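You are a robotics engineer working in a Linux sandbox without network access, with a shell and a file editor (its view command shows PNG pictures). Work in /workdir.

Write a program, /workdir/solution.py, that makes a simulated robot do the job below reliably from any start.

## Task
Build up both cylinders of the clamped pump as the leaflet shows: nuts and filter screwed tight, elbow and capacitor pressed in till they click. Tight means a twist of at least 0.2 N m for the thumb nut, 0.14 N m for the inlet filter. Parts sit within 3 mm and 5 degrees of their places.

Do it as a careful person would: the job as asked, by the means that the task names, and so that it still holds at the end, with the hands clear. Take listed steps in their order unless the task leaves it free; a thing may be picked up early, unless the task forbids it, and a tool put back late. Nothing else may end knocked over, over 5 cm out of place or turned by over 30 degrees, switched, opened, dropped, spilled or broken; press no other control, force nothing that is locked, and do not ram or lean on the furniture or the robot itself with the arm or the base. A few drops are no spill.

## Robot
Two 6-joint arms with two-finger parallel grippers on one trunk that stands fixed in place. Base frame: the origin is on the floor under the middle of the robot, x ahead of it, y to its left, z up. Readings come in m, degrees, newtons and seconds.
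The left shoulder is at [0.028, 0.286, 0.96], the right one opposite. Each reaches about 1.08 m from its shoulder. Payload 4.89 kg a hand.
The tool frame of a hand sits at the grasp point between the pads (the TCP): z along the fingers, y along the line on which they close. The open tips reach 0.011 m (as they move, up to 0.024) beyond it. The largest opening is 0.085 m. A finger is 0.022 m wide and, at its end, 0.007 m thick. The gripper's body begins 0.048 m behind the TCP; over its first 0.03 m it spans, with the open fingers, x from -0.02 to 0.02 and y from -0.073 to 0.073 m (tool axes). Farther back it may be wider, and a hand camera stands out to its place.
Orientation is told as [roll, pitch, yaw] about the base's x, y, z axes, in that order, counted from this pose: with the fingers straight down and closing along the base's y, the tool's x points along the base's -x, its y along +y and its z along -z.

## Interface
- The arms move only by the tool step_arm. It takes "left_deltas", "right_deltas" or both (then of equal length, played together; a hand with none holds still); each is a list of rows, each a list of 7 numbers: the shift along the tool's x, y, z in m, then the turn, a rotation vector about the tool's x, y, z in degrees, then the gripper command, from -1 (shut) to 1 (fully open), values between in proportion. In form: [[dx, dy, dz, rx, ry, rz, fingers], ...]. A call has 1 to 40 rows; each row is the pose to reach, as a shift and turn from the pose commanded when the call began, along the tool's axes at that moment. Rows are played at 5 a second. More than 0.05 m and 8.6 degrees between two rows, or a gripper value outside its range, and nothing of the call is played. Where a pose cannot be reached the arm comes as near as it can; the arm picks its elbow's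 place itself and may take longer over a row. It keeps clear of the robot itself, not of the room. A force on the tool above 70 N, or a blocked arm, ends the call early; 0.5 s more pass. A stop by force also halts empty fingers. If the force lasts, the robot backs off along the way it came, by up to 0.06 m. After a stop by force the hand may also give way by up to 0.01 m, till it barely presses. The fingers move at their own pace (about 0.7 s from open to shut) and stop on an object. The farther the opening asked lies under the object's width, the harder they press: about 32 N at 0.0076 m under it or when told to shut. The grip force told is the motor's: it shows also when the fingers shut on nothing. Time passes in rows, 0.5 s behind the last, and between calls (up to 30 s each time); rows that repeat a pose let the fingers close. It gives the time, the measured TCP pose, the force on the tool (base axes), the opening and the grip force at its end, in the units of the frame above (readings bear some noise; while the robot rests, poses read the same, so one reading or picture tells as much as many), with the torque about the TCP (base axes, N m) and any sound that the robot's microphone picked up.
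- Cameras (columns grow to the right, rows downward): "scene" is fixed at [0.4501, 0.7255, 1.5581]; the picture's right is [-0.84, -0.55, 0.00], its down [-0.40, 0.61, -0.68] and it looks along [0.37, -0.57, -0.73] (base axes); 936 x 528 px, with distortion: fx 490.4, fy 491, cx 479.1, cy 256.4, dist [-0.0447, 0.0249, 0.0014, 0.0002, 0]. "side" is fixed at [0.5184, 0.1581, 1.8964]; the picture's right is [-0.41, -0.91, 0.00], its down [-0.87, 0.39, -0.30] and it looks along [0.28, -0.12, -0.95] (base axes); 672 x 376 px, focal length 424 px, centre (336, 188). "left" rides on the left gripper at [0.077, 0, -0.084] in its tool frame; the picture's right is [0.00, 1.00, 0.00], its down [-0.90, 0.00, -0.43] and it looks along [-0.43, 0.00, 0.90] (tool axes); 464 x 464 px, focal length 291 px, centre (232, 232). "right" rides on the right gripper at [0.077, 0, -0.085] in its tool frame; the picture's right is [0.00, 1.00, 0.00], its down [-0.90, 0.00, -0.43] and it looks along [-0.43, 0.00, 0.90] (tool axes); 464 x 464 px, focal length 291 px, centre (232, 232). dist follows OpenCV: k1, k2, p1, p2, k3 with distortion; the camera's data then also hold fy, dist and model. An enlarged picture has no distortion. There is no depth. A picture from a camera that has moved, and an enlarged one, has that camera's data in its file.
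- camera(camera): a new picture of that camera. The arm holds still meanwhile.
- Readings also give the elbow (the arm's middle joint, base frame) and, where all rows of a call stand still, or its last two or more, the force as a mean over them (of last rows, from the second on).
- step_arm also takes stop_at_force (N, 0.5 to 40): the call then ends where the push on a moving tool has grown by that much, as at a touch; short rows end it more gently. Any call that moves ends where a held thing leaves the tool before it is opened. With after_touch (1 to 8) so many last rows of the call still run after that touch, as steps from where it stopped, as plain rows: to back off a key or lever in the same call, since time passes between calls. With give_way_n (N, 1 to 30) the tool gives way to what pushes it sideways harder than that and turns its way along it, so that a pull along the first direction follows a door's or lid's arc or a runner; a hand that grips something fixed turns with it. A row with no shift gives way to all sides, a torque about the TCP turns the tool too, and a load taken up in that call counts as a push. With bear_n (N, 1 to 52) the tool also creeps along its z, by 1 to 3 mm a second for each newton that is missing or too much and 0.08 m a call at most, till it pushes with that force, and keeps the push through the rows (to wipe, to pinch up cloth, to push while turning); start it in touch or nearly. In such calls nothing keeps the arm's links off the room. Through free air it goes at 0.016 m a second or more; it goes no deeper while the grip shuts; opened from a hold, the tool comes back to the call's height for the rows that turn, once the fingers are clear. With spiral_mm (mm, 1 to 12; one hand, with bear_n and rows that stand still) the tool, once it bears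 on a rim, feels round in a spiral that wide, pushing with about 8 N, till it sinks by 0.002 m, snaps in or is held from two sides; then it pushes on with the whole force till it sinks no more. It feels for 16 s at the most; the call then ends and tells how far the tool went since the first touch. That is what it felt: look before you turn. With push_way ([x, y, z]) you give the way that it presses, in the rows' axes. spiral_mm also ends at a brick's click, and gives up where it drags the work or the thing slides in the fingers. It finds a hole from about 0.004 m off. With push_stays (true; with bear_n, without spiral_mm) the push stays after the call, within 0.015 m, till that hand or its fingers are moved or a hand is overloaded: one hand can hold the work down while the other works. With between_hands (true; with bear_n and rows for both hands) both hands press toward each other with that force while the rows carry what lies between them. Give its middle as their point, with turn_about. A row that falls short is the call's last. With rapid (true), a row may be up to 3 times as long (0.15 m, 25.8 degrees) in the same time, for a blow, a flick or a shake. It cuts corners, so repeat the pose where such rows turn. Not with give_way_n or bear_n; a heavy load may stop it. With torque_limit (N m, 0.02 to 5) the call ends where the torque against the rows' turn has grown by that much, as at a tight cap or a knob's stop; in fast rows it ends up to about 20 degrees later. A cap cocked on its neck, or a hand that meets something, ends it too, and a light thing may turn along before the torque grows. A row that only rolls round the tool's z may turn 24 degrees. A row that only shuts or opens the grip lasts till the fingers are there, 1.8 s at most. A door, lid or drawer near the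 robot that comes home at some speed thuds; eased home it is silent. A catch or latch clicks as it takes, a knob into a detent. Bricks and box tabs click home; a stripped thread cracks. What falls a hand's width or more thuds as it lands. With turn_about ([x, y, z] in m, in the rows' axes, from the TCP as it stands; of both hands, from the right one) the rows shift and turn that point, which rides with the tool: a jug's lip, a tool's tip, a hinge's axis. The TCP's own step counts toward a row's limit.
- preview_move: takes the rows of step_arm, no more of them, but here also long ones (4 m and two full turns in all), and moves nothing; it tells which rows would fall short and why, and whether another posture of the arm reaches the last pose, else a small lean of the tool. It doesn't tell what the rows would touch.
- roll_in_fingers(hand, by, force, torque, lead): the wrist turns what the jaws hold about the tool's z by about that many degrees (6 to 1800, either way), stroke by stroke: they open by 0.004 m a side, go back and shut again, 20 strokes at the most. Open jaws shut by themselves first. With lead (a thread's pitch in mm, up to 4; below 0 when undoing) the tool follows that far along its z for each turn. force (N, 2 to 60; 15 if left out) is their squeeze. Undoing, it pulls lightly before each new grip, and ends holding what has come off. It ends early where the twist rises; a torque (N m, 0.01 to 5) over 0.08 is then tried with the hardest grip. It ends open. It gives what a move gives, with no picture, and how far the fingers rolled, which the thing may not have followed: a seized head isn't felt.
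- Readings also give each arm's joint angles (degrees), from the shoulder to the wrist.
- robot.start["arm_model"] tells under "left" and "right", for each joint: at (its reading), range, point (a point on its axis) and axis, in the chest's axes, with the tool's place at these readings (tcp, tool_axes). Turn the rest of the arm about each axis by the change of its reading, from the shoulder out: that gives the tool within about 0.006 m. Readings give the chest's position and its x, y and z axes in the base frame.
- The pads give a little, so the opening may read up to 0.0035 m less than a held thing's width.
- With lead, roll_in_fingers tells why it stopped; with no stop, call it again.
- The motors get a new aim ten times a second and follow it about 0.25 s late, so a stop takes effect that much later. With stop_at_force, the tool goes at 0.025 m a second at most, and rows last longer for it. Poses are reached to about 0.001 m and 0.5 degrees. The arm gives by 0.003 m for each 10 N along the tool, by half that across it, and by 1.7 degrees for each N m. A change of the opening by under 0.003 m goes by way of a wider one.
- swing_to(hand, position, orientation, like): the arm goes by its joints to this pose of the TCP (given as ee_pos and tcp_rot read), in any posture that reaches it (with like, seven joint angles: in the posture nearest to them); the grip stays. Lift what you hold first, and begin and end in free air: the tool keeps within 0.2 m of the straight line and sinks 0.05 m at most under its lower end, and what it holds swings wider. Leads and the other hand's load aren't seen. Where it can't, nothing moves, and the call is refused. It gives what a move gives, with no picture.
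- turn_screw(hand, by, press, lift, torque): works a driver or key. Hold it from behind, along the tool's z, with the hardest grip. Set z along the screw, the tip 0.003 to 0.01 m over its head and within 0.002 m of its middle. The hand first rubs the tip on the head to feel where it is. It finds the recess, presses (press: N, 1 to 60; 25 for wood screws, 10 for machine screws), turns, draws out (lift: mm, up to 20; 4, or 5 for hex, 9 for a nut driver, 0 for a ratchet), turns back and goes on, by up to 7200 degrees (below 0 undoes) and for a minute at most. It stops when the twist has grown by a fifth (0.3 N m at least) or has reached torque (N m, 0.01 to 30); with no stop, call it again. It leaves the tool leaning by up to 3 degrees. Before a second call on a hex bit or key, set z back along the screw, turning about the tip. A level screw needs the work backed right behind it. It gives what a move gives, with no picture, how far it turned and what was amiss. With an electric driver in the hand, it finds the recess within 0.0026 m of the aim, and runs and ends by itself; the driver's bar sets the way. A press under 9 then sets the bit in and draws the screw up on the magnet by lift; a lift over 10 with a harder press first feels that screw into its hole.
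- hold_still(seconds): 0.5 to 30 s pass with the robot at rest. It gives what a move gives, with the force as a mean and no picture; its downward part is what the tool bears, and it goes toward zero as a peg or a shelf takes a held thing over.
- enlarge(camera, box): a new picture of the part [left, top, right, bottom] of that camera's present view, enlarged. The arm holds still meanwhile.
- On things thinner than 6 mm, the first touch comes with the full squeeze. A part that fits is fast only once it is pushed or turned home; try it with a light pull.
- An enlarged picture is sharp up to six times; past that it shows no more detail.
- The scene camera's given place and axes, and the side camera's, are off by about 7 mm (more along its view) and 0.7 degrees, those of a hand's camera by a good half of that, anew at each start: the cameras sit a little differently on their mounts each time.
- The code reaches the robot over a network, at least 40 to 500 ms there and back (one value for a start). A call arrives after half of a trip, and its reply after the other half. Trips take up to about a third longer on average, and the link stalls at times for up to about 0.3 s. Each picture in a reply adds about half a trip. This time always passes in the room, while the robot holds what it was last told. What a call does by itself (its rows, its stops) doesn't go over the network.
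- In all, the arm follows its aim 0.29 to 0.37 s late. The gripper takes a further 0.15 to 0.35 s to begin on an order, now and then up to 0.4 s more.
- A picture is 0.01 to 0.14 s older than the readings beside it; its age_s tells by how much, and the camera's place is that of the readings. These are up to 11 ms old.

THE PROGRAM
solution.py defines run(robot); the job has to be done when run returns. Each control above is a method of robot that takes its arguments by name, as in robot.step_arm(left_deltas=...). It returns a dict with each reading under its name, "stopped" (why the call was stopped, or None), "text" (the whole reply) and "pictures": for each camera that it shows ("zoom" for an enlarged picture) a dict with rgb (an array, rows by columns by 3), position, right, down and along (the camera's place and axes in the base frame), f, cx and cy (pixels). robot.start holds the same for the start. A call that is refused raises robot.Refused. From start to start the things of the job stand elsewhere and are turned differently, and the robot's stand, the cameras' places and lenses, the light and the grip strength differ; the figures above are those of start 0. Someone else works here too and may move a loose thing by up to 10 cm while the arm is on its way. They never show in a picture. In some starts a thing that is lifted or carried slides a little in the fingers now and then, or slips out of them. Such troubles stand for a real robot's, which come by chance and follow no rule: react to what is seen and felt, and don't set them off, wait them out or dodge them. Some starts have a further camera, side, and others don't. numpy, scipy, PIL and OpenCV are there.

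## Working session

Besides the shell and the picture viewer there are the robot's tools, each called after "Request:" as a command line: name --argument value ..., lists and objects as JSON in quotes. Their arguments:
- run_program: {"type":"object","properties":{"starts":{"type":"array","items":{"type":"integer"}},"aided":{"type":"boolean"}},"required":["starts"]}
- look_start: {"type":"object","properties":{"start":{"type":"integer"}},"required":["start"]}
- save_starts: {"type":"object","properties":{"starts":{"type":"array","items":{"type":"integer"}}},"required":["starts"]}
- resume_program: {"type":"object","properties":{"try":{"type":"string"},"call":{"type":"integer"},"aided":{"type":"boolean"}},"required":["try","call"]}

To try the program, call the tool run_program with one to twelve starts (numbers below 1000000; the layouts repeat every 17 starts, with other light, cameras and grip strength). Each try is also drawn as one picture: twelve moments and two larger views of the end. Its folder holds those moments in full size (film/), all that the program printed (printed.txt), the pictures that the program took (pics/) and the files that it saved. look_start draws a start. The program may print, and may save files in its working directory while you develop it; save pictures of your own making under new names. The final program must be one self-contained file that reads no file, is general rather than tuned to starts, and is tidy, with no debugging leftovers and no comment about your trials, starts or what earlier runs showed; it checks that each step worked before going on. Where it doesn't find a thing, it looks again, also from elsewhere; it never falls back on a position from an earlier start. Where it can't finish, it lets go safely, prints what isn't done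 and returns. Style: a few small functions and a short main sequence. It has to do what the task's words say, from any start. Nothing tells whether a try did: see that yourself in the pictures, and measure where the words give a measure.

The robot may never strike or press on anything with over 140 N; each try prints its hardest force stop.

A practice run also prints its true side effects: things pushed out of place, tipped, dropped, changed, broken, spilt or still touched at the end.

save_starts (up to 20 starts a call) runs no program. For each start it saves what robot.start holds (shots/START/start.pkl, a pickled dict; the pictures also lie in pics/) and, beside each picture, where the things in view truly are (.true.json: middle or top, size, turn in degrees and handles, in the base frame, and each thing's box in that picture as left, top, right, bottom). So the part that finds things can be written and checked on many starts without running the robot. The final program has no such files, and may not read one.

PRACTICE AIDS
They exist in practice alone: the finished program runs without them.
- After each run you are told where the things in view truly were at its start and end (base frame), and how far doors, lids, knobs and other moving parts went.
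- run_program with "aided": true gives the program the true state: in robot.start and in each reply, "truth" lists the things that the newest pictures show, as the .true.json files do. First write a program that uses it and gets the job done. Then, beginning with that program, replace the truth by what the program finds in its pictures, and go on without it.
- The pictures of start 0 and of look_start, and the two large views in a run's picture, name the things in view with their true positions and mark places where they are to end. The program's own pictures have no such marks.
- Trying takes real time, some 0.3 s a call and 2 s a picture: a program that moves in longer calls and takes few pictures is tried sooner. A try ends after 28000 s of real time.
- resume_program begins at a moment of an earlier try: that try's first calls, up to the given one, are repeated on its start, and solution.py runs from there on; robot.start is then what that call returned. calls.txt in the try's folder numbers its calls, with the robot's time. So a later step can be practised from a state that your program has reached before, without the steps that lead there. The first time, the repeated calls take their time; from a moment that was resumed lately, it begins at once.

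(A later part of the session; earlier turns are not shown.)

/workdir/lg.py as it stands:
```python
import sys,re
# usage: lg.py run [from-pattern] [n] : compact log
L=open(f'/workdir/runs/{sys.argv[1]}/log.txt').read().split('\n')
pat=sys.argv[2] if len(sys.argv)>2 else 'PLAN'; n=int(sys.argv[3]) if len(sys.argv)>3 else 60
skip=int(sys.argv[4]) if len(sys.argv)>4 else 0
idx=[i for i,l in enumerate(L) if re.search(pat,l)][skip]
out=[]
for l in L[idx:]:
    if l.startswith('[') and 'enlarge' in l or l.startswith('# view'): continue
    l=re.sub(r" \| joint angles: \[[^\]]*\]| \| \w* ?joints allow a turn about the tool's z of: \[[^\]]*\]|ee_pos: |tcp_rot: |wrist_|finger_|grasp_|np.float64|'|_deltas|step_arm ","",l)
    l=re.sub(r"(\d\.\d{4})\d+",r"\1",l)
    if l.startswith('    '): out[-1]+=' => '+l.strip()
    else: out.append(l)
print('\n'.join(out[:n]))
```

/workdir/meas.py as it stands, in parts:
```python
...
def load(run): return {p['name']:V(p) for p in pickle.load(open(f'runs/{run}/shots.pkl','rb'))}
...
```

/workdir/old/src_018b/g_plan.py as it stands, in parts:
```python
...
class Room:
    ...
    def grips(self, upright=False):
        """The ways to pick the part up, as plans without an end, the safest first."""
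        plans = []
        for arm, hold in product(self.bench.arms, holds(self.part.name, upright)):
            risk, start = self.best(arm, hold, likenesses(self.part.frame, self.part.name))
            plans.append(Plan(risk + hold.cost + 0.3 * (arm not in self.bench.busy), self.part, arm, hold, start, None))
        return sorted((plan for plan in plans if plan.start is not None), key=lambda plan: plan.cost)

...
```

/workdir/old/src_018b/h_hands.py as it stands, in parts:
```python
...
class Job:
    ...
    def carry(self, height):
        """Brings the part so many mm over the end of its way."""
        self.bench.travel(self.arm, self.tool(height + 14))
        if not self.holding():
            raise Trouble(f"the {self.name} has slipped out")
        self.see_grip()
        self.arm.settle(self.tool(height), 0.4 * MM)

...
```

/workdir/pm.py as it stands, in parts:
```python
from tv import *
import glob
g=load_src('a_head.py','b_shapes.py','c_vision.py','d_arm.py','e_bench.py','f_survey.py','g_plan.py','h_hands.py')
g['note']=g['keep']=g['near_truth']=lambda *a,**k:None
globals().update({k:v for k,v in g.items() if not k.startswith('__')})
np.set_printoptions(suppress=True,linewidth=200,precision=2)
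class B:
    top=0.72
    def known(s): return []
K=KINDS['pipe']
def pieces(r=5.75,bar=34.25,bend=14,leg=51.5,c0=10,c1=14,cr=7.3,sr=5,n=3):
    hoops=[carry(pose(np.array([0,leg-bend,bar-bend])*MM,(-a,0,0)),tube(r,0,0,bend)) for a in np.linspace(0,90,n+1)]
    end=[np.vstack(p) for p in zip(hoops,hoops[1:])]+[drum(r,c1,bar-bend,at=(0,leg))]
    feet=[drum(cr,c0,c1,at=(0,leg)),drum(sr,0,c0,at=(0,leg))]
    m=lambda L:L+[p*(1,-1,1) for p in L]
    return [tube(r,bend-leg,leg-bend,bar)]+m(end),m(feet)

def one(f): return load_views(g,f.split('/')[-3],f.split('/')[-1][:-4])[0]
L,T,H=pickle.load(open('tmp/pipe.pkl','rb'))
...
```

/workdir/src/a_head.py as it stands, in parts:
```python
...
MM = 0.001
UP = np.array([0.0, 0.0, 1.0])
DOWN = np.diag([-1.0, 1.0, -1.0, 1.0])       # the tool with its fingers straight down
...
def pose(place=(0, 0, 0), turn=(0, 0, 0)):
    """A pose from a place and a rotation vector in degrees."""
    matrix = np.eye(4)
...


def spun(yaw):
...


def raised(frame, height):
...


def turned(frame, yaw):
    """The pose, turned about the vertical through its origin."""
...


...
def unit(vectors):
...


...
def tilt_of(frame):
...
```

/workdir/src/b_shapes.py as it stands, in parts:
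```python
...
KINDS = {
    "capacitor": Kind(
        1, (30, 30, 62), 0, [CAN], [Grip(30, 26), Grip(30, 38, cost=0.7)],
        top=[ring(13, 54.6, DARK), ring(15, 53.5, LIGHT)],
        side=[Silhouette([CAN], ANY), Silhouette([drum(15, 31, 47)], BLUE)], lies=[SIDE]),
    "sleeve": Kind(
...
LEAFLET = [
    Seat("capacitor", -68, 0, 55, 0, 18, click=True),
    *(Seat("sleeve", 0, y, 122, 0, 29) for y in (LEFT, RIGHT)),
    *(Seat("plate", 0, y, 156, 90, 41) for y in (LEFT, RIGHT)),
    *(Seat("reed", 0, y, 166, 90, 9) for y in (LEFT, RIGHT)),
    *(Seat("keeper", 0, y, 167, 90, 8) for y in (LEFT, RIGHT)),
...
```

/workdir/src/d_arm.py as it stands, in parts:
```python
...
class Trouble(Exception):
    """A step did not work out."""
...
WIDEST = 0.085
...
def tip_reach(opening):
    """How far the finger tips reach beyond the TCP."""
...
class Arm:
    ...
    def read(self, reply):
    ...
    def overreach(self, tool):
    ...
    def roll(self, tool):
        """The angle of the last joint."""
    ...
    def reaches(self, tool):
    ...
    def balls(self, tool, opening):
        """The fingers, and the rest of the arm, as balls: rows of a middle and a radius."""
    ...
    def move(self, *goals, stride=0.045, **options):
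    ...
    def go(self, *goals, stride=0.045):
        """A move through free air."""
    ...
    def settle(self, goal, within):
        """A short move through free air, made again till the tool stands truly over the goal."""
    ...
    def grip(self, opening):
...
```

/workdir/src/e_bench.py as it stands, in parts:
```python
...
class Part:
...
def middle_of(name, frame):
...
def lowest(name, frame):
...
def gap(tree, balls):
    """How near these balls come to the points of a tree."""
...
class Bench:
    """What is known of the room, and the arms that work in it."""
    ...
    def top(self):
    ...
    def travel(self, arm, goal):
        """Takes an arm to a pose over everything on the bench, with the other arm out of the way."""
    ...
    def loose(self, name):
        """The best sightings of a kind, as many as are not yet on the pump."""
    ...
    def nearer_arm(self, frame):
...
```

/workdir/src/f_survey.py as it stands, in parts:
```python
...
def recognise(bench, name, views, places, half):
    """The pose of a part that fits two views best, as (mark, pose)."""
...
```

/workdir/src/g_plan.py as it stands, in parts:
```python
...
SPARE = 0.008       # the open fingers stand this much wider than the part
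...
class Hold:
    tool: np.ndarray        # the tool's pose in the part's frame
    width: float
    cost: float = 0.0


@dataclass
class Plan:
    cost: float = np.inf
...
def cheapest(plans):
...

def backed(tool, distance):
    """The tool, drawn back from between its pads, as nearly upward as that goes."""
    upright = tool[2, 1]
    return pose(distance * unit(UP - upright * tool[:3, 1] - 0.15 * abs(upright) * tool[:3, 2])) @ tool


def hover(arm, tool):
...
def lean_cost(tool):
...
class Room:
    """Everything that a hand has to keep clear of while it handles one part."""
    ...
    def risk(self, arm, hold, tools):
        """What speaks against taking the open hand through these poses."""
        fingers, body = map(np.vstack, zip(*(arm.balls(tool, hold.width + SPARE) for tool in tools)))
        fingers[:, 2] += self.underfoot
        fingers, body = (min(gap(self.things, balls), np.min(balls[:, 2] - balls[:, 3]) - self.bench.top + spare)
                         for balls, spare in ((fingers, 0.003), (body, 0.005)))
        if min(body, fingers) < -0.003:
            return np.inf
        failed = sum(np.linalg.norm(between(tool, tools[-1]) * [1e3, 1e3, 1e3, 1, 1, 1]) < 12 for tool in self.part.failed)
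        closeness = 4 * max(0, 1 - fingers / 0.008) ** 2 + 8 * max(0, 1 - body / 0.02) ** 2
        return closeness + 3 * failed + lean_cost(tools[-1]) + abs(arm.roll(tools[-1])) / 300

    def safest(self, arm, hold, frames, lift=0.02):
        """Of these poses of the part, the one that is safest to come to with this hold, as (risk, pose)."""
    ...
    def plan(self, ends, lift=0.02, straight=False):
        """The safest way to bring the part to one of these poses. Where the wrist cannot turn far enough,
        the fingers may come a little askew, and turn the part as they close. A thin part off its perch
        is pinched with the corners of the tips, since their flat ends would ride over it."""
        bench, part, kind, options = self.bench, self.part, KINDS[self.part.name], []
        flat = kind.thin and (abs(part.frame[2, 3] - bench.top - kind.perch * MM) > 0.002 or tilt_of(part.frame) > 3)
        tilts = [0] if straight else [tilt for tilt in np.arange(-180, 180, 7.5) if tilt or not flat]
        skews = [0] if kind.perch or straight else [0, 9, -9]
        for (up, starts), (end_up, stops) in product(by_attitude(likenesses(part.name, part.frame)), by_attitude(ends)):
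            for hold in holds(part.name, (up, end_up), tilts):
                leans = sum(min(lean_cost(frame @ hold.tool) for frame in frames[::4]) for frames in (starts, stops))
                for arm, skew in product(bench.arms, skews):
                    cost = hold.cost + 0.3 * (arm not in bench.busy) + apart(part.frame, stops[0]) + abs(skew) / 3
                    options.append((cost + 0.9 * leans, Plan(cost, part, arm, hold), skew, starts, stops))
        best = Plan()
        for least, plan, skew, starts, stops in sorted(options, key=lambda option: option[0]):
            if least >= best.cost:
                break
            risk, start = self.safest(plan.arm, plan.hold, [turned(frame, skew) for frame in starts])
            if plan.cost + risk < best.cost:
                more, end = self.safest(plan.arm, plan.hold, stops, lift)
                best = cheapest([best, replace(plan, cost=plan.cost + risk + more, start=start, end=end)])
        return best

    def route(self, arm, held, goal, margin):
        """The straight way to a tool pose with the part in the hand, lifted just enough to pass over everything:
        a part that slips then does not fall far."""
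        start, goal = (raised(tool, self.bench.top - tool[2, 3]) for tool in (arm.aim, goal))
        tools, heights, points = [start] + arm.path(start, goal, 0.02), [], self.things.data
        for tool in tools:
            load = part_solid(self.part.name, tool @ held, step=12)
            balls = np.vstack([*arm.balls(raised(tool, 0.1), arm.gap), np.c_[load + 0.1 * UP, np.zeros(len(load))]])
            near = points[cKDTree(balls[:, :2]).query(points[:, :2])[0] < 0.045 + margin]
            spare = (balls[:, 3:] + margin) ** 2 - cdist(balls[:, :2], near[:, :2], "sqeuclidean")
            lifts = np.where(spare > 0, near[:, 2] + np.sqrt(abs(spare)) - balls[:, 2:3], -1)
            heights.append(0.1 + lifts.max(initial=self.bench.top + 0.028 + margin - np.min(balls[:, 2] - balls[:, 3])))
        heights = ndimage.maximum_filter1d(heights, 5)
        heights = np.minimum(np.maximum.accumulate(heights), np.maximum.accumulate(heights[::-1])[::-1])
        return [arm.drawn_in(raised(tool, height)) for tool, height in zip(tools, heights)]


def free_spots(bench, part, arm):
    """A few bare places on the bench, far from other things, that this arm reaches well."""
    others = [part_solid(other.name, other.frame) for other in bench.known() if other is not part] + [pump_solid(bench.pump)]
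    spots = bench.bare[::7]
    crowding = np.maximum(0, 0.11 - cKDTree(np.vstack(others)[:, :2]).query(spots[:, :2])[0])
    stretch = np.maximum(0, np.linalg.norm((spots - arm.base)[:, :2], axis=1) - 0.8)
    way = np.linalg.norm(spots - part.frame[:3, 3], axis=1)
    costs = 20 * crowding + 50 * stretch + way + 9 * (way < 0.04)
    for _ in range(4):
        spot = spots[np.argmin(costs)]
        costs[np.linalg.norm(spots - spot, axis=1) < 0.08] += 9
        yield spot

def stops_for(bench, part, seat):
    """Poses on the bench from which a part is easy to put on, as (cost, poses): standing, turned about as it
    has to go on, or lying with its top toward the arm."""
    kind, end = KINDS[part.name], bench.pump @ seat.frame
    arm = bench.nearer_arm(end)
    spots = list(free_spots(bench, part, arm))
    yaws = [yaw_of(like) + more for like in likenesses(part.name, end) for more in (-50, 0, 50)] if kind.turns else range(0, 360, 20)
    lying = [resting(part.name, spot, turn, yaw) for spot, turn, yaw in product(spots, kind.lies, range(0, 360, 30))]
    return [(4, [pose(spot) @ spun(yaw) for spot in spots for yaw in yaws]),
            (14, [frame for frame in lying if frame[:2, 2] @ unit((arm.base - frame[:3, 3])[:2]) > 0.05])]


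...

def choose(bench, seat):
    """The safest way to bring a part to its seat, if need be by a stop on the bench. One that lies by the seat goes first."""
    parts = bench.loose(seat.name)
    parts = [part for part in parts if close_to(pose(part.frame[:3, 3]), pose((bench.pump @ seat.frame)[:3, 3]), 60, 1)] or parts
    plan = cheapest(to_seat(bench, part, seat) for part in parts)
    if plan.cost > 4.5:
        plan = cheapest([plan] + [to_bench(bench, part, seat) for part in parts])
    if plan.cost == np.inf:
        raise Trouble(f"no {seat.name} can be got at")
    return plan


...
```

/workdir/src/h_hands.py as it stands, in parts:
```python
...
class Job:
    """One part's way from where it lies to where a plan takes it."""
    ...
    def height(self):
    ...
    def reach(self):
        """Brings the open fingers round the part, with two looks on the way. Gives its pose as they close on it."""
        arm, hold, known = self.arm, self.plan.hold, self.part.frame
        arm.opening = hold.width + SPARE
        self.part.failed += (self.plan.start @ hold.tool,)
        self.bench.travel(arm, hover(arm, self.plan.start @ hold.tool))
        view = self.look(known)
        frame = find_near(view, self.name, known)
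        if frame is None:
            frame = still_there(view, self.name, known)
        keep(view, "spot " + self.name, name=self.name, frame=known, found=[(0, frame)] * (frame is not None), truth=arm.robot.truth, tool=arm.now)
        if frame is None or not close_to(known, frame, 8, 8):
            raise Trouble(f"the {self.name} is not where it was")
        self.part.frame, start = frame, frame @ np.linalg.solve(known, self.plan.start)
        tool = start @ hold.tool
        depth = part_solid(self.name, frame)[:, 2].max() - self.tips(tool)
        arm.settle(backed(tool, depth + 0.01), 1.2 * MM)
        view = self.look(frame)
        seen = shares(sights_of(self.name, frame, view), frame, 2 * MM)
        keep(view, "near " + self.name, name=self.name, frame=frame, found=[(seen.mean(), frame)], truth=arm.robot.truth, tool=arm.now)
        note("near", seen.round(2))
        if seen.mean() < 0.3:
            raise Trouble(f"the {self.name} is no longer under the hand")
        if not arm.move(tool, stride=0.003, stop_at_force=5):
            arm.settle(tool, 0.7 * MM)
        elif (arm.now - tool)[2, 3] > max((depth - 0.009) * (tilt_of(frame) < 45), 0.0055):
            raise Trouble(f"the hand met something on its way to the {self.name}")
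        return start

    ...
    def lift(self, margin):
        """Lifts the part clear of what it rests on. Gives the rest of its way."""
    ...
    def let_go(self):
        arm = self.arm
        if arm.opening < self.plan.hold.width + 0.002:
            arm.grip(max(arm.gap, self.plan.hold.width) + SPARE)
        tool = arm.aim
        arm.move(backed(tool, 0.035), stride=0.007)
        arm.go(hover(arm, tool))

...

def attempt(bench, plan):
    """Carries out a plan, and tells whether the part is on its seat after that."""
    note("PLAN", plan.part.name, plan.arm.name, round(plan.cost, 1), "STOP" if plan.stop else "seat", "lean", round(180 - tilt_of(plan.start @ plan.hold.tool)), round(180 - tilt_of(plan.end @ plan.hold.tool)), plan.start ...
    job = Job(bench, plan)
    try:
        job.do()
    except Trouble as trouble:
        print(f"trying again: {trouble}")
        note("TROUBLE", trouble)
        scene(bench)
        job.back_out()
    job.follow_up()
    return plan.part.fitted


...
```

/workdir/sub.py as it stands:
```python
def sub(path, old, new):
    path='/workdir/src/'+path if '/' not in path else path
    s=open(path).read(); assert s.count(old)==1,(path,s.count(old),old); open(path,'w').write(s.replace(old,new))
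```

View /workdir/tmp/v.png

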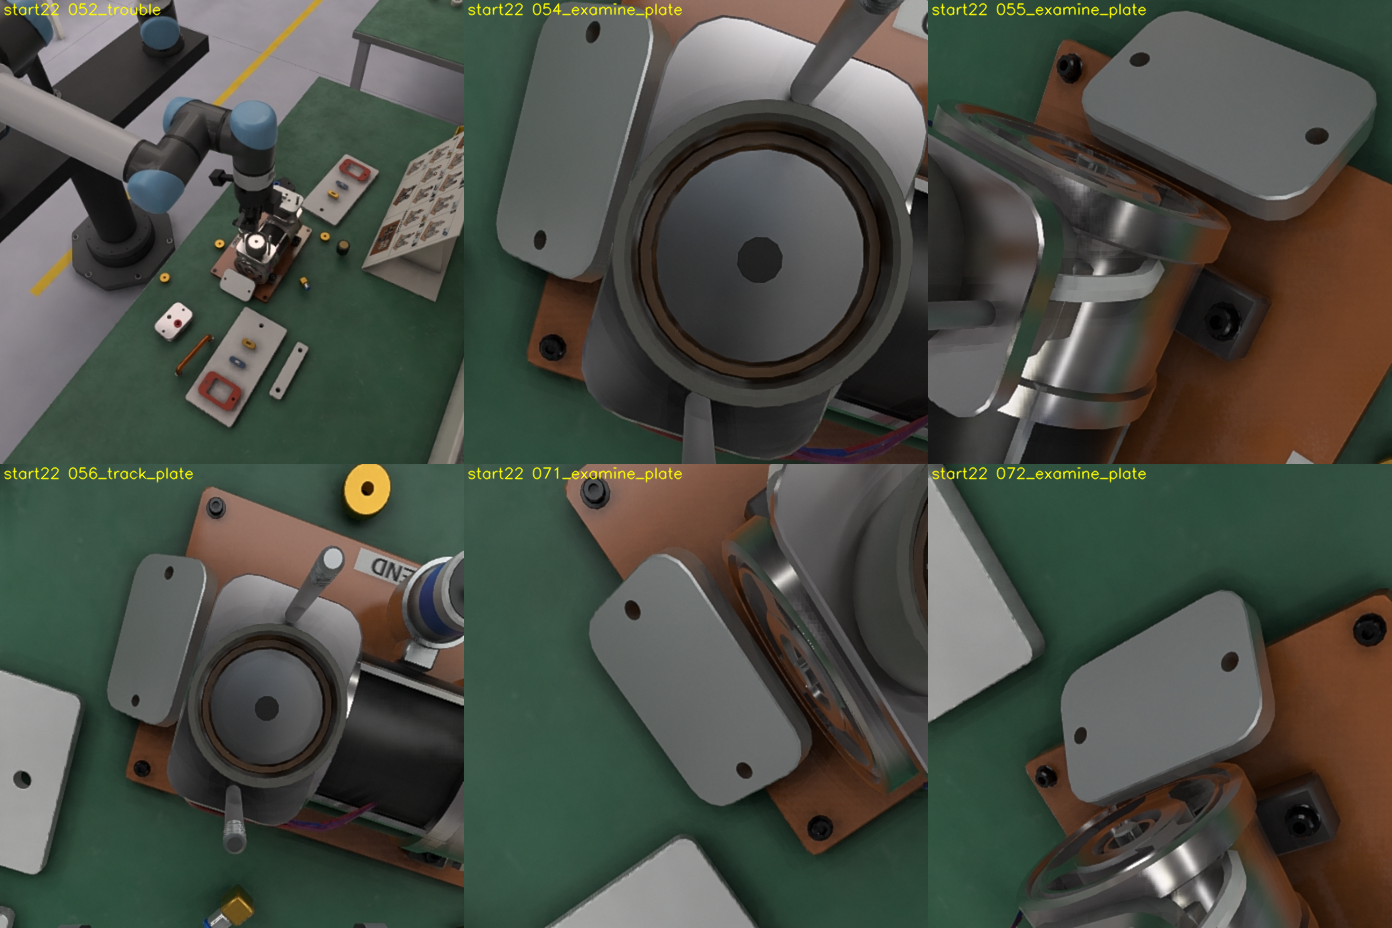

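```bash
cd /workdir && python lg.py 027_start17 "PLAN plate right 0.5" 22 | cut -c1-420; python lg.py 027_start22 "PLAN sleeve right 0.6" 45 | cut -c1-330 | tail -n 30
```

```text
# PLAN plate right 0.5 seat lean 0 0 [0.703, -0.238, 0.72] tilt 0 0 353.5
[137] {right: 11 rows, last [0.1095, -0.1444, 0.1608, -1.9385, -7.8773, 27.2995, 0.5059]} => clock: 357.2 | [0.7044, -0.2383, 0.8325] | [-0.1, 0.2, -12.4] | force: [0.0, -0.9, 0.1] | torque: [0.03, -0.02, 0.02] | gap: 0.0641 | force: 0.0
# find plate ((0.91), [-0.9, -0.2, 0.0], (0.0)) ((0.28), [-21.1, 4.2, 0.0], (0.1))
[139] {right: 8 rows, last [0.001, -0.0004, 0.0726, -0.0501, -0.1, 0.06, 0.5059]} => clock: 360.0 | [0.7026, -0.2387, 0.7611] | [-0.1, 0.2, -12.4] | force: [0.5, 0.1, 0.0] | torque: [0.01, 0.02, 0.02] | gap: 0.0641 | force: 0.0
# near [1.0, 1.0, 1.0]
[141] {right: 7 rows, last [0.0006, 0.0004, 0.019, -0.0, 0.0, 0.0, 0.5059], stop_at_force: 5} => clock: 362.4 | [0.7019, -0.2384, 0.7408] | [-0.1, 0.1, -12.4] | force: [0.6, -0.2, 0.3] | torque: [-0.01, 0.03, 0.01] | gap: 0.0638 | force: 0.0
[142] {right: 1 rows, last [0.0, 0.0, -0.0, 0.0, -0.0, 0.0, 0.5059]} => clock: 363.3 | [0.702, -0.2384, 0.741] | [-0.1, 0.1, -12.4] | force: [-0.1, -0.6, -0.1] | mean force: [-0.09, 0.02, 0.21] | torque: [-0.01, -0.03, 0.02] | gap: 0.0638 | force: 0.0
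[143] {right: 1 rows, last [-0.0, 0.0, -0.0, -0.0, 0.0, 0.0, -1.0]} => clock: 365.3 | [0.7018, -0.2383, 0.7411] | [-0.1, 0.1, -12.4] | force: [-1.9, -0.2, 3.0] | mean force: [-0.32, 0.04, 1.31] | torque: [0.0, -0.15, -0.07] | gap: 0.0562 | force: 30.7
[144] {right: 8 rows, last [-0.0, -0.0, -0.0431, -0.0, 0.0, 0.0, -1.0], stop_at_force: 12} => clock: 370.0 | [0.7011, -0.2384, 0.774] | [0.0, 0.0, -12.4] | force: [-0.4, -0.4, 0.1] | torque: [0.01, 0.01, 0.04] | gap: 0.0 | force: 25.5 | stopped in row 8 (right hand): the held thing left the tool; the commanded pose is now the measured one
# TROUBLE the plate did not come up with the hand
[145] camera {camera: scene} => taken
[146] {right: 4 rows, last [-0.0, -0.0, -0.0, -0.0, -0.0, -0.0, -1.0]} => clock: 371.8 | [0.7012, -0.2384, 0.7741] | [0.0, 0.0, -12.4] | force: [0.1, 0.3, 0.3] | mean force: [-0.02, 0.07, 0.17] | torque: [0.01, -0.03, -0.01] | gap: 0.0 | force: 25.0
[147] {right: 4 rows, last [-0.0, -0.0, -0.0, -0.0, -0.0, -0.0, -1.0]} => clock: 373.4 | [0.7012, -0.2384, 0.7741] | [0.0, 0.0, -12.4] | force: [0.3, -0.1, -0.6] | mean force: [-0.01, -0.18, -0.14] | torque: [-0.02, -0.01, -0.01] | gap: 0.0 | force: 24.8
[148] {right: 1 rows, last [-0.0, -0.0, -0.0, -0.0, -0.0, -0.0, 0.5059]} => clock: 375.1 | [0.7012, -0.2384, 0.7741] | [0.0, 0.0, -12.4] | force: [-0.9, -1.5, -0.5] | mean force: [-0.01, 0.1, 0.2] | torque: [0.0, 0.0, 0.0] | gap: 0.0636 | force: 0.2
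[149] {right: 5 rows, last [-0.0, 0.0, -0.035, -0.0, 0.0, 0.0, 0.5059]} => clock: 376.9 | [0.7011, -0.2387, 0.8092] | [0.0, 0.0, -12.4] | force: [0.9, -0.3, 0.5] | torque: [0.0, -0.01, -0.01] | gap: 0.0636 | force: 0.0
[150] {right: 2 rows, last [-0.0, -0.0, -0.055, -0.0, 0.0, -0.0, 0.5059]} => clock: 378.0 | [0.7013, -0.2399, 0.864] | [0.0, 0.0, -12.4] | force: [0.3, -0.1, -0.2] | torque: [0.02, -0.01, 0.0] | gap: 0.0636 | force: 0.0
# done TRUE [1, 0, 0] t0
# still [0.02, 0.0, 0.05] [0.0, 0.5, -0.0, -0.0, 0.0, 0.5]
[152] {right: 12 rows, last [-0.0508, 0.0292, -0.0365, 2.6594, 9.9782, -28.2086, 0.5059]} => clock: 381.5 | [0.7569, -0.2213, 0.9009] | [0.0, 10.3, 15.9] | force: [0.4, 0.7, -0.5] | torque: [-0.05, 0.0, -0.01] | gap: 0.0636 | force: 0.1
[154] {right: 10 rows, last [0.0949, -0.0, 0.0112, 0.0509, -30.0392, 0.1402, 0.5059]} => clock: 384.6 | [0.6643, -0.2466, 0.9051] | [-0.5, -19.7, 15.9] | force: [0.5, -0.2, 0.2] | torque: [0.0, 0.02, 0.0] | gap: 0.0636 | force: 0.1
# examine plate 0.9942 [0.7015, -0.2383, 0.7197] tilt 0.0002 low -0.0004 TRUE [1, 0, 1] t0
# PLAN plate right 0.9 seat lean 0 0 [0.701, -0.238, 0.72] tilt 0 0 384.6
# at [-0.6, 1.2, 88.6, 0.2, 0.2, -0.3] [0.0, 0.0, 0.0] [snap]
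[108] {right: 1 rows, last [0.0003, -0.0001, 0.0005, 0.1169, 0.0889, -0.1597, -1.0]} => clock: 281.5 | [0.7905, -0.0357, 0.9599] | [0.2, -0.5, 15.2] | force: [0.0, 0.3, -0.9] | torque: [-0.01, 0.0, -0.02] | gap: 0.0499 | force: 27.5
[109] {right: 12 rows, last [0.0006, 0.0009, 0.057, -0.0, 0.0, 0.0, -1.0], stop_at_force: 6} => clock: 284.7 | [0.7899, -0.0342, 0.9029] | [0.2, -0.5, 15.2] | force: [0.3, 0.0, -0.4] | torque: [-0.03, 0.0, 0.0] | gap: 0.0499 | force: 27.1
[110] {right: 1 rows, last [0.0, -0.0002, 0.0, 0.1041, 0.09, 0.0904, -1.0]} => clock: 285.6 | [0.7901, -0.0341, 0.9032] | [0.1, 0.0, 15.2] | force: [0.2, 0.1, -0.1] | torque: [-0.05, 0.02, -0.04] | gap: 0.0499 | force: 28.0
[111] {right: 1 rows, last [0.0003, -0.0008, 0.0003, -0.0, 0.0, 0.0, -1.0]} => clock: 286.6 | [0.7895, -0.0356, 0.903] | [0.1, 0.0, 15.2] | force: [0.1, -0.5, -0.3] | torque: [-0.03, 0.02, 0.01] | gap: 0.0499 | force: 27.3
[112] {right: 1 rows, last [-0.0007, 0.0005, 0.0001, -0.0, 0.0, 0.0, -1.0]} => clock: 287.6 | [0.79, -0.0354, 0.9033] | [0.1, 0.0, 15.2] | force: [0.4, -0.8, -0.4] | torque: [0.03, 0.02, 0.0] | gap: 0.0499 | force: 28.0
[113] {right: 1 rows, last [-0.0001, 0.0004, 0.0004, -0.0, 0.0, 0.0, -1.0]} => clock: 288.5 | [0.7906, -0.035, 0.9028] | [0.1, 0.0, 15.2] | force: [-1.0, 0.6, -0.3] | torque: [0.03, -0.04, -0.02] | gap: 0.0499 | force: 27.3
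[114] {right: 1 rows, last [0.0006, 0.0002, -0.0001, -0.0, 0.0, 0.0, -1.0]} => clock: 289.4 | [0.7891, -0.0346, 0.9026] | [0.1, 0.0, 15.2] | force: [0.6, 0.7, -0.2] | torque: [-0.03, -0.03, 0.02] | gap: 0.0499 | force: 27.6
# at [-0.6, -1.0, 31.2, -0.3, 0.1, 0.2] [0.6, 0.7, -0.2] [snap]
[115] {right: 7 rows, last [-0.0008, -0.0006, 0.0062, -0.0, 0.0, 0.0, -1.0], stop_at_force: 3} => clock: 291.6 | [0.79, -0.0352, 0.8964] | [0.1, 0.0, 15.2] | force: [1.1, 1.2, -0.5] | torque: [-0.04, 0.01, -0.01] | gap: 0.0499 | force: 27.8
[116] {right: 14 rows, last [0.0002, 0.0, 0.027, 0.0, -0.0, -0.0, -1.0], stop_at_force: 4} => clock: 295.0 | [0.7896, -0.0347, 0.876] | [0.0, -0.1, 15.2] | force: [-0.4, 0.2, 0.0] | torque: [0.02, -0.04, 0.05] | gap: 0.0499 | force: 27.2 | stopped in row 14 (right hand): the force on the tool changed by as much as was asked; the
# at [-0.3, -0.4, 4.6, -0.2, 0.0, 0.2] [-0.4, 0.2, 0.0] []
[117] {right: 3 rows, last [-0.0, 0.0, -0.0, 0.0, -0.0, -0.0, -1.0], bear_n: 10, push_way: [0.0055, 0.0001, 0.9999], spiral_mm: 3} => clock: 301.7 | [0.7886, -0.0354, 0.8759] | [0.0, -0.6, 14.9] | force: [-0.7, -0.9, 0.5] | mean force: [-1.74, -0.55, 7.37] | torque: [0.01, -0.02, -0.02] | gap: 0.0499 | force: 27.6 | the right to
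# at [0.1, -1.3, 4.5, 0.3, 0.0, -0.1] [-1.74, -0.55, 7.37] []
# TROUBLE once the sleeve did not go down
[119] {right: 16 rows, last [-0.0009, 0.0, -0.0847, -0.0, 0.0, -0.0, -1.0], stop_at_force: 12} => clock: 306.4 | [0.7887, -0.0347, 0.9604] | [0.0, -0.6, 14.9] | force: [0.0, -0.7, -0.4] | torque: [0.01, -0.02, 0.02] | gap: 0.0499 | force: 27.5
# in hand sleeve 0.7378 [0.0, 0.4, -5.2, -0.2, 0.0, -0.0] TRUE [1, 1, 1] t0
[121] {right: 2 rows, last [-0.0009, -0.0, -0.005, 0.0209, 0.0787, -0.1196, -1.0]} => clock: 311.6 | [0.7895, -0.034, 0.9646] | [0.0, -0.6, 14.9] | force: [0.7, -0.1, -1.9] | torque: [0.0, 0.0, 0.0] | gap: 0.0499 | force: 26.9
# in hand sleeve 0.7202 [-0.0, 0.1, -0.0, 0.0, -0.0, 0.0] TRUE [0, 0, 1] t0
# at [-1.0, 0.4, 88.0, 0.1, -0.0, -0.1] [0.7, -0.1, -1.9] []
[123] {right: 1 rows, last [0.0001, -0.0, 0.0009, -0.0265, 0.0224, 0.0002, -1.0]} => clock: 312.8 | [0.7893, -0.0356, 0.9644] | [0.0, -0.6, 14.9] | force: [-0.6, -0.3, -0.4] | torque: [-0.02, 0.01, 0.0] | gap: 0.0499 | force: 28.0
[124] {right: 12 rows, last [0.0002, 0.0005, 0.0563, 0.0, 0.0, 0.0, -1.0], stop_at_force: 6} => clock: 315.9 | [0.7898, -0.034, 0.9078] | [0.0, -0.5, 14.9] | force: [0.1, 0.9, 0.0] | torque: [-0.04, -0.03, -0.01] | gap: 0.0499 | force: 27.8
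[125] {right: 1 rows, last [0.0002, -0.0002, -0.0001, -0.0028, 0.0006, -0.0597, -1.0]} => clock: 316.9 | [0.7899, -0.034, 0.908] | [0.0, -0.6, 14.9] | force: [0.9, 0.5, -0.8] | torque: [-0.03, -0.02, 0.02] | gap: 0.0499 | force: 28.2
[126] {right: 1 rows, last [0.0007, -0.0009, -0.0001, 0.0, 0.0, 0.0, -1.0]} => clock: 317.8 | [0.7893, -0.0353, 0.9083] | [0.0, -0.6, 14.9] | force: [0.0, -0.7, 0.7] | torque: [0.01, -0.01, -0.01] | gap: 0.0499 | force: 27.5
# at [0.2, -0.1, 31.7, 0.1, -0.0, -0.1] [0.0, -0.7, 0.7] []
[127] {right: 7 rows, last [-0.0001, 0.0002, 0.0067, 0.0, 0.0, 0.0, -1.0], stop_at_force: 3} => clock: 320.0 | [0.7891, -0.0356, 0.9011] | [0.0, -0.6, 14.9] | force: [0.3, 0.0, 0.1] | torque: [0.02, 0.03, 0.0] | gap: 0.0499 | force: 27.0
[128] {right: 14 rows, last [0.0002, -0.0, 0.027, 0.0, -0.0, -0.0, -1.0], stop_at_force: 4} => clock: 323.9 | [0.789, -0.0354, 0.8757] | [0.0, -0.6, 14.9] | force: [-0.2, -0.1, -0.4] | torque: [-0.03, 0.01, 0.02] | gap: 0.0499 | force: 27.7 | stopped in row 14 (right hand): the force on the tool changed by as much as was asked; 
# at [0.2, -0.4, -0.9, 0.1, -0.0, -0.1] [-0.2, -0.1, -0.4] []
# at [0.2, -0.4, -0.9, 0.1, -0.0, -0.1] [-0.2, -0.1, -0.4] []
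[129] {right: 1 rows, last [-0.0, 0.0, -0.0, 0.0, -0.0, -0.0, 0.3647]} => clock: 325.3 | [0.789, -0.0354, 0.8757] | [0.0, -0.6, 14.9] | force: [0.0, 0.9, 0.4] | mean force: [-0.11, 0.07, -0.02] | torque: [0.04, 0.0, 0.02] | gap: 0.0578 | force: 0.0
```

```bash
cd /workdir && python - <<'E'
from sub import sub
G='src/g_plan.py'; H='src/h_hands.py'
sub(G,'''    width: float
    cost: float = 0.0


@dataclass
class Plan:''','''    width: float            # 0 where the shut fingers only push
    cost: float = 0.0
    rough: bool = False     # whether the part may shift as the fingers close

    @property
    def opening(self):
        return self.width and self.width + SPARE


@dataclass
class Plan:''')
sub(G,'arm.balls(tool, hold.width + SPARE) for tool in tools','arm.balls(tool, hold.opening) for tool in tools')
sub(G,'''def backed(tool, distance):''','''def tips_at(place, tool, width):
    """The tool, moved along its fingers from over a place till the lowest corner of its tips is at that place's height."""
    corners = carry(tool, list(product((-0.011, 0.011), (-width / 2 - 0.007, width / 2 + 0.007), [0])))
    return pose(place - corners[:, 2].min() * UP - tip_reach(width) * tool[:3, 2]) @ tool


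def rough_holds(name, frame):
    """The ways to grab a part however it lies: across where it is narrow, with a level line of closing."""
    points = carry(frame, np.vstack(KINDS[name].body))
    middle = middle_of(name, frame)
    low = max(points[:, 2].min() + min(KINDS[name].grips[0].tips, 1.5) * MM, points[:, 2].max() - 0.035)
    spans = [(points - middle) @ spun(yaw)[:3, 1] for yaw in range(0, 360, 6)]
    widths = np.ptp(spans, axis=1)
    narrow = (widths < ndimage.minimum_filter1d(widths, 5, mode="wrap") + 0.0003) & (widths < WIDEST - SPARE)
    for k, lean in product(np.flatnonzero(narrow), range(-45, 46, 15)):
        tool = spun(6 * k) @ DOWN @ pose(turn=(0, lean, 0))
        place = middle + tool[:3, 1] * (spans[k].max() - widths[k] / 2) + 0.5 * (middle[2] - low) * tool[:3, 2]
        yield Hold(np.linalg.solve(frame, tips_at(np.r_[place[:2], low], tool, widths[k])), widths[k], rough=True)


def backed(tool, distance):''')
sub(G,'''                    options.append((cost + 0.9 * leans, Plan(cost, part, arm, hold), skew, starts, stops))
        best = Plan()
        for least, plan, skew, starts, stops in sorted(options, key=lambda option: option[0]):
            if least >= best.cost:
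                break
            risk, start = self.safest(plan.arm, plan.hold, [turned(frame, skew) for frame in starts])
            if plan.cost + risk < best.cost:
                more, end = self.safest(plan.arm, plan.hold, stops, lift)
                best = cheapest([best, replace(plan, cost=plan.cost + risk + more, start=start, end=end)])
        return best
''','''                    options.append((cost + 0.9 * leans, Plan(cost, part, arm, hold), skew, starts, stops))
        return self.best_of(options, lift)

    def best_of(self, options, lift=0.02):
        """The best of some options, each as (least cost, plan, skew, poses to start from, poses to end in)."""
        best = Plan()
        for least, plan, skew, starts, stops in sorted(options, key=lambda option: option[0]):
            if least >= best.cost:
                break
            risk, start = self.safest(plan.arm, plan.hold, [turned(frame, skew) for frame in starts])
            if plan.cost + risk < best.cost:
                more, end = self.safest(plan.arm, plan.hold, stops, lift)
                best = cheapest([best, replace(plan, cost=plan.cost + risk + more, start=start, end=end)])
        return best

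    def grabs(self, stops):
        """The options for taking the part, as it lies, to one of these poses."""
        for hold, arm in product(rough_holds(self.part.name, self.part.frame), self.bench.arms):
            yield 2 * lean_cost(self.part.frame @ hold.tool), Plan(0, self.part, arm, hold), 0, [self.part.frame], stops

    def shoves(self):
        """The options for pushing the part toward bare bench with the shut fingers, from behind or on its top."""
        bench, frame = self.bench, self.part.frame
        points, middle, bare = carry(frame, np.vstack(KINDS[self.part.name].body)), middle_of(self.part.name, frame), cKDTree(bench.bare)
        low, high = points[:, 2].min(), points[:, 2].max()
        outward = unit((middle - bench.pump[:3, 3]) * (1, 1, 0))
        for bearing, length in product(range(-90, 91, 30), (0.04, 0.08)):
            way = carry(spun(bearing), outward)
            end = pose(length * way) @ frame
            crowding = np.mean([max(0, 0.03 - self.things.query(points + share * length * way + 0.005 * UP)[0].min()) for share in (0.5, 1)])
            cost = 10 + 200 * crowding + 100 * bare.query(middle + length * way)[0] + abs(bearing) / 30
            behind = (middle - way * (np.max((middle - points) @ way) + 0.014)) * (1, 1, 0)
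            places = [(0, behind + (low + rise) * UP) for rise in (0.002, 0.014) if low + rise < high - 0.003]
            for (more, place), lean, aside, spin in product(places + [(6, np.r_[middle[:2], high - 0.003])], (0, 20, 40), (-45, 0, 45), range(0, 360, 90)):
                tool = pose(turn=lean * np.cross(UP, carry(spun(aside), outward))) @ spun(np.degrees(np.arctan2(way[1], way[0])) + spin) @ DOWN
                hold = Hold(np.linalg.solve(frame, tips_at(place, tool, 0)), 0, rough=True)
                for arm in bench.arms if lean or not aside else ():
                    yield cost + more + 2 * lean_cost(tool), Plan(cost + more, self.part, arm, hold), 0, [frame], [end]
''')
sub(G,'''def stops_for(bench, part, seat):
    """Poses on the bench from which a part is easy to put on, as (cost, poses): standing, turned about as it
    has to go on, or lying with its top toward the arm."""''','''def as_it_lies(bench, name, frame, spots):
    """The poses of a part that is only shifted to one of these places, and turned about the vertical."""
    frame = pose(-np.r_[middle_of(name, frame)[:2], lowest(name, frame)]) @ frame
    return [pose(spot) @ spun(yaw) @ frame for spot in spots for yaw in range(0, 360, 30)]


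def stops_for(bench, part, seat):
    """Poses on the bench from which a part is easy to put on, as (cost, poses): standing, turned about as it
    has to go on, or lying with its top toward the arm."""''')
sub(G,'''def choose(bench, seat):
    """The safest way to bring a part to its seat, if need be by a stop on the bench. One that lies by the seat goes first."""''','''def into_the_open(bench, part, seat):
    """A way to get a part out of a corner where no proper grip can be had."""
    room, spots = Room(bench, part), list(free_spots(bench, part, bench.nearer_arm(part.frame)))
    plan = room.best_of(chain(room.grabs(as_it_lies(bench, part.name, part.frame, spots)), room.shoves()))
    return replace(plan, seat=seat, stop=True)


def choose(bench, seat):
    """The safest way to bring a part to its seat, if need be by a stop on the bench. One that lies by the seat goes first."""''')
sub(G,'''    if plan.cost == np.inf:
        raise Trouble(f"no {seat.name} can be got at")''','''    if plan.cost > 33 or len(plan.part.failed) > 2:
        rescue = cheapest(into_the_open(bench, part, seat) for part in parts)
        plan = rescue if rescue.part else plan
    if not plan.part:
        raise Trouble(f"no {seat.name} can be got at")''')
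sub(G,'''def as_it_lies(bench, name, frame, spots):''','''def as_it_lies(name, frame, spots):''')
sub(G,'''as_it_lies(bench, part.name''','''as_it_lies(part.name''')
sub(H,'''        arm.opening = hold.width + SPARE
        self.part.failed''','''        arm.opening = hold.opening
        self.part.failed''')
sub(H,'''def attempt(bench, plan):''','''class Grab(Job):
    """A part is taken as it lies to a bare place. How it sits in the fingers does not matter."""

    def feel_grip(self):
        if self.arm.gap < self.arm.opening + 0.0015:
            raise Trouble(f"the fingers have no hold on the {self.name}")

    def bring(self):
        self.arm.go(*self.lift(0.03), stride=0.02)


class Shove(Job):
    """A part is pushed into the open with the shut fingers."""

    def do(self):
        arm, tool = self.arm, self.plan.start @ self.plan.hold.tool
        arm.opening = 0
        self.bench.travel(arm, hover(arm, tool))
        arm.settle(backed(tool, 0.035), 1.2 * MM)
        arm.move(tool, stride=0.002, stop_at_force=5)
        arm.move(pose((self.end - self.plan.start)[:3, 3]) @ arm.aim, stride=0.004, stop_at_force=12)
        self.part.frame, self.part.failed = self.end, ()
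        self.let_go()


def attempt(bench, plan):''')
sub(H,'''    job = Job(bench, plan)''','''    job = (Shove if not plan.hold.width else Grab if plan.hold.rough else Job)(bench, plan)''')
sub(H,'''        if arm.opening < self.plan.hold.width + 0.002:
            arm.grip(''','''        if arm.opening < self.plan.hold.opening - SPARE / 2:
            arm.grip(''')
sub(H,'''"STOP" if plan.stop else "seat",''','''"SHOVE" if not plan.hold.width else "GRAB" if plan.hold.rough else "STOP" if plan.stop else "seat",''')
E
cat > t39.py <<'E'
from pm import *
import time
def state(path):
    st=pickle.load(open(path,'rb'))
    b=Bench.__new__(Bench); vars(b).update(st['rest'],robot=None,arms=[],parts=[Part(**p) for p in st['parts']])
    for a in st['arms']:
        arm=Arm.__new__(Arm); vars(arm).update(a); b.arms.append(arm)
    b.busy=[b.arms[k] for k in st['busy']]
    return b,st['done']
def show(pl,b):
    if not pl.part: return 'NONE'
    t=pl.start@pl.hold.tool; loc=lambda f:(carry(np.linalg.inv(b.pump),f[:3,3])*1e3).round()
    return '%s %s c%.1f lean %d->%d w%d from %s to %s tilt %d->%d tip %s'%('SHOVE' if not pl.hold.width else 'GRAB' if pl.hold.rough else 'STOP' if pl.stop else 'seat',pl.arm.name,pl.cost,180-tilt_of(t),180-tilt_of(pl.end@pl.hold.tool),pl.hold.width*1e3,loc(pl.start),loc(pl.end),tilt_of(pl.start),tilt_of(pl.end),loc(t@pose(UP*tip_reach(pl.hold.width))))
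if __name__=='__main__':
    b,d=state(glob.glob('runs/027_start29/state_17_*')[0])
    t=time.time(); pl=choose(b,LEAFLET[d]); print(show(pl,b),time.time()-t)
    pl.part.frame=pl.end
    for _ in range(2):
        t=time.time(); pl=choose(b,LEAFLET[d]); print(show(pl,b),time.time()-t); pl.part.frame=pl.end
    b,d=state(glob.glob('runs/027_start22/state_04_*')[0])
    p=b.loose('plate')[0]; b.parts.remove(p)
    vs=[one('runs/027_start22/views/07%d_examine_plate.pkl'%k) for k in (1,2)]
    m,f=recognise(b,'plate',vs,[np.array([0.774,-0.225,z]) for z in (0.72,0.73)],0.086); print(m,f)
    pickle.dump(f,open('tmp/plate22.pkl','wb'))
    p.frame=f; b.parts.append(p)
    t=time.time(); pl=choose(b,LEAFLET[d]); print(show(pl,b),time.time()-t)
E
OMP_NUM_THREADS=1 python t39.py
```

```text
Traceback (most recent call last):
  File "/workdir/t39.py", line 16, in <module>
    t=time.time(); pl=choose(b,LEAFLET[d]); print(show(pl,b),time.time()-t)
                      ~~~~~~^^^^^^^^^^^^^^
  File "<string>", line 1346, in choose
Trouble: no elbow can be got at
```

```bash
cd /workdir && cat > t40.py <<'E'
from t39 import *
b,d=state(glob.glob('runs/027_start29/state_17_*')[0])
p=b.loose('elbow')[0]; print(p.frame, carry(np.linalg.inv(b.pump),p.frame[:3,3]))
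room=Room(b,p)
loc=carry(np.linalg.inv(b.pump),b.scenery)
hi=loc[(loc[:,0]>0.15)&(loc[:,2]>0.03)]
print('leaflet',hi.min(0),hi.max(0))
for h in rough_holds('elbow',p.frame):
    t=p.frame@h.tool
    for a in b.arms:
        f,bd=a.balls(t,h.opening); f[:,2]+=room.underfoot
        print(a.name,round(h.width*1e3),t[:3,2].round(2),a.reaches(raised(t,0.02)),round(a.overreach(t),3),round(a.roll(t)),round(gap(room.things,f)*1e3,1),round(gap(room.things,bd)*1e3,1))
E
OMP_NUM_THREADS=1 python t40.py
```

```text
[[ 0.33  0.94 -0.    1.02]
 [ 0.94 -0.33 -0.    0.01]
 [-0.   -0.   -1.    0.75]
 [ 0.    0.    0.    1.  ]] [0.23 0.06 0.03]
leaflet [0.22 0.19 0.04] [0.4  0.49 0.26]
left 31 [ 0.22  0.67 -0.71] False 0.167 101 29.0 -22.6
right 31 [ 0.22  0.67 -0.71] False 0.041 56 29.0 0.3
left 31 [ 0.15  0.48 -0.87] False 0.154 95 27.6 23.6
right 31 [ 0.15  0.48 -0.87] False 0.064 58 27.6 -5.1
left 31 [ 0.08  0.25 -0.97] False 0.143 91 26.5 39.3
right 31 [ 0.08  0.25 -0.97] False 0.1 58 26.5 30.4
left 31 [-0. -0. -1.] False 0.135 88 26.3 32.4
right 31 [-0. -0. -1.] False 0.143 55 26.3 32.4
left 31 [-0.08 -0.25 -0.97] False 0.131 84 26.7 29.1
right 31 [-0.08 -0.25 -0.97] False 0.191 51 26.7 27.8
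left 31 [-0.15 -0.48 -0.87] False 0.132 79 26.4 24.7
right 31 [-0.15 -0.48 -0.87] False 0.24 46 26.4 18.4
left 31 [-0.22 -0.67 -0.71] False 0.137 73 24.6 13.3
right 31 [-0.22 -0.67 -0.71] False 0.29 38 24.6 13.3
left 16 [-0.67  0.22 -0.71] False 0.34 179 33.4 -11.3
right 16 [-0.67  0.22 -0.71] False 0.305 158 33.4 18.9
left 16 [-0.48  0.15 -0.87] False 0.271 178 38.7 31.5
right 16 [-0.48  0.15 -0.87] False 0.248 152 38.7 31.5
left 16 [-0.25  0.08 -0.97] False 0.199 178 40.7 38.6
right 16 [-0.25  0.08 -0.97] False 0.191 148 40.7 38.6
left 16 [-0. -0. -1.] False 0.127 178 40.8 44.9
right 16 [-0. -0. -1.] False 0.137 145 40.8 44.9
left 16 [ 0.25 -0.08 -0.97] False 0.063 178 40.7 -1.1
right 16 [ 0.25 -0.08 -0.97] False 0.09 144 40.7 -6.2
left 16 [ 0.48 -0.15 -0.87] False 0.012 178 41.4 -14.9
right 16 [ 0.48 -0.15 -0.87] False 0.054 145 41.4 -42.3
left 16 [ 0.67 -0.22 -0.71] False -0.02 178 42.6 -15.7
right 16 [ 0.67 -0.22 -0.71] False 0.035 148 42.6 -41.9
left 31 [-0.22 -0.67 -0.71] False 0.137 -107 24.6 -15.3
right 31 [-0.22 -0.67 -0.71] False 0.29 -142 24.6 -15.3
left 31 [-0.15 -0.48 -0.87] False 0.132 -101 26.4 4.1
right 31 [-0.15 -0.48 -0.87] False 0.24 -134 26.4 4.1
left 31 [-0.08 -0.25 -0.97] False 0.131 -96 26.7 29.1
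right 31 [-0.08 -0.25 -0.97] False 0.191 -129 26.7 27.8
left 31 [ 0.  0. -1.] False 0.135 -92 26.3 32.4
right 31 [ 0.  0. -1.] False 0.143 -125 26.3 32.4
left 31 [ 0.08  0.25 -0.97] False 0.143 -89 26.5 39.3
right 31 [ 0.08  0.25 -0.97] False 0.1 -122 26.5 30.4
left 31 [ 0.15  0.48 -0.87] False 0.154 -85 27.6 23.6
right 31 [ 0.15  0.48 -0.87] False 0.064 -122 27.6 -5.1
left 31 [ 0.22  0.67 -0.71] False 0.167 -79 29.0 -22.6
right 31 [ 0.22  0.67 -0.71] False 0.041 -124 29.0 0.3
left 16 [ 0.67 -0.22 -0.71] True -0.02 -2 42.6 -15.7
right 16 [ 0.67 -0.22 -0.71] False 0.035 -32 42.6 -41.9
left 16 [ 0.48 -0.15 -0.87] False 0.012 -2 41.4 -14.9
right 16 [ 0.48 -0.15 -0.87] False 0.054 -35 41.4 -42.3
left 16 [ 0.25 -0.08 -0.97] False 0.063 -2 40.7 -1.1
right 16 [ 0.25 -0.08 -0.97] False 0.09 -36 40.7 -6.2
left 16 [ 0.  0. -1.] False 0.127 -2 40.8 44.9
right 16 [ 0.  0. -1.] False 0.137 -35 40.8 44.9
left 16 [-0.25  0.08 -0.97] False 0.199 -2 40.7 38.6
right 16 [-0.25  0.08 -0.97] False 0.191 -32 40.7 38.6
left 16 [-0.48  0.15 -0.87] False 0.271 -2 38.7 31.5
right 16 [-0.48  0.15 -0.87] False 0.248 -28 38.7 31.5
left 16 [-0.67  0.22 -0.71] False 0.34 -1 33.4 -11.3
right 16 [-0.67  0.22 -0.71] False 0.305 -22 33.4 23.4
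```

```bash
cd /workdir && python - <<'E'
from sub import sub
G='src/g_plan.py'
import re
s=open(G).read()
a=s.index('    def shoves(self):'); b=s.index('    def route(self')
s=s[:a]+'''    def shoves(self, spots):
        """The options for pushing the part toward one of these places with the shut fingers, from behind or on its top."""
        frame, middle = self.part.frame, middle_of(self.part.name, self.part.frame)
        points = carry(frame, np.vstack(KINDS[self.part.name].body))
        low, high = points[:, 2].min(), points[:, 2].max()
        leans = [pose()] + [pose(turn=carry(spun(yaw), (lean, 0, 0))) for lean in (22, 44) for yaw in range(0, 360, 45)]
        for yaw, length in product(range(0, 360, 30), (0.04, 0.08)):
            way = spun(yaw)[:3, 0]
            end = pose(length * way) @ frame
            crowding = sum(max(0, 0.03 - self.things.query(points + share * length * way + 0.005 * UP)[0].min()) for share in (0.5, 1))
            cost = 12 + 150 * crowding + 60 * (cdist([middle + length * way], spots).min() - cdist([middle], spots).min())
            behind = (middle - way * (np.max((middle - points) @ way) + 0.014)) * (1, 1, 0)
            places = [(0, behind + (low + rise) * UP) for rise in (0.002, 0.014) if low + rise < high - 0.003]
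            for (more, place), lean, spin in product(places + [(6, np.r_[middle[:2], high - 0.003])], leans, range(0, 360, 90)):
                tool = tips_at(place, lean @ spun(yaw + spin) @ DOWN, 0)
                for arm in self.bench.arms:
                    plan = Plan(cost + more, self.part, arm, Hold(np.linalg.solve(frame, tool), 0))
                    yield plan.cost + 2 * lean_cost(tool), plan, 0, [frame], [end]

'''+s[b:]
s=s.replace('room.shoves()','room.shoves(spots)')
open(G,'w').write(s)
E
sed -i 's/state_17_\*.)\[0\])/state_00_*'"'"')[0]); d=17/' t39.py; grep -n state_00 t39.py; OMP_NUM_THREADS=1 python t39.py
```

```text
15:    b,d=state(glob.glob('runs/027_start29/state_00_*')[0]); d=17
SHOVE left c15.3 lean 44->44 w0 from [228.  63.  31.] to [189.  -6.  31.] tilt 179->179 tip [241.  84.  23.] 2.3135645389556885
STOP right c22.0 lean 29->60 w28 from [189.  -6.  31.] to [ -59. -583.    8.] tilt 179->89 tip [193. -11.   7.] 0.6122016906738281
STOP right c11.1 lean 30->59 w28 from [ -59. -583.    8.] to [-101. -577.    0.] tilt 89->0 tip [ -75. -567.    7.] 0.9851176738739014
0.4460332616170248 [[-0.01  1.   -0.01  0.77]
 [ 0.82  0.01  0.58 -0.23]
 [ 0.58 -0.   -0.82  0.75]
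 [ 0.    0.    0.    1.  ]]
SHOVE right c18.4 lean 22->22 w0 from [ -16. -129.   25.] to [ -56. -198.   25.] tilt 144->144 tip [ -16. -126.   44.] 2.783581018447876
```

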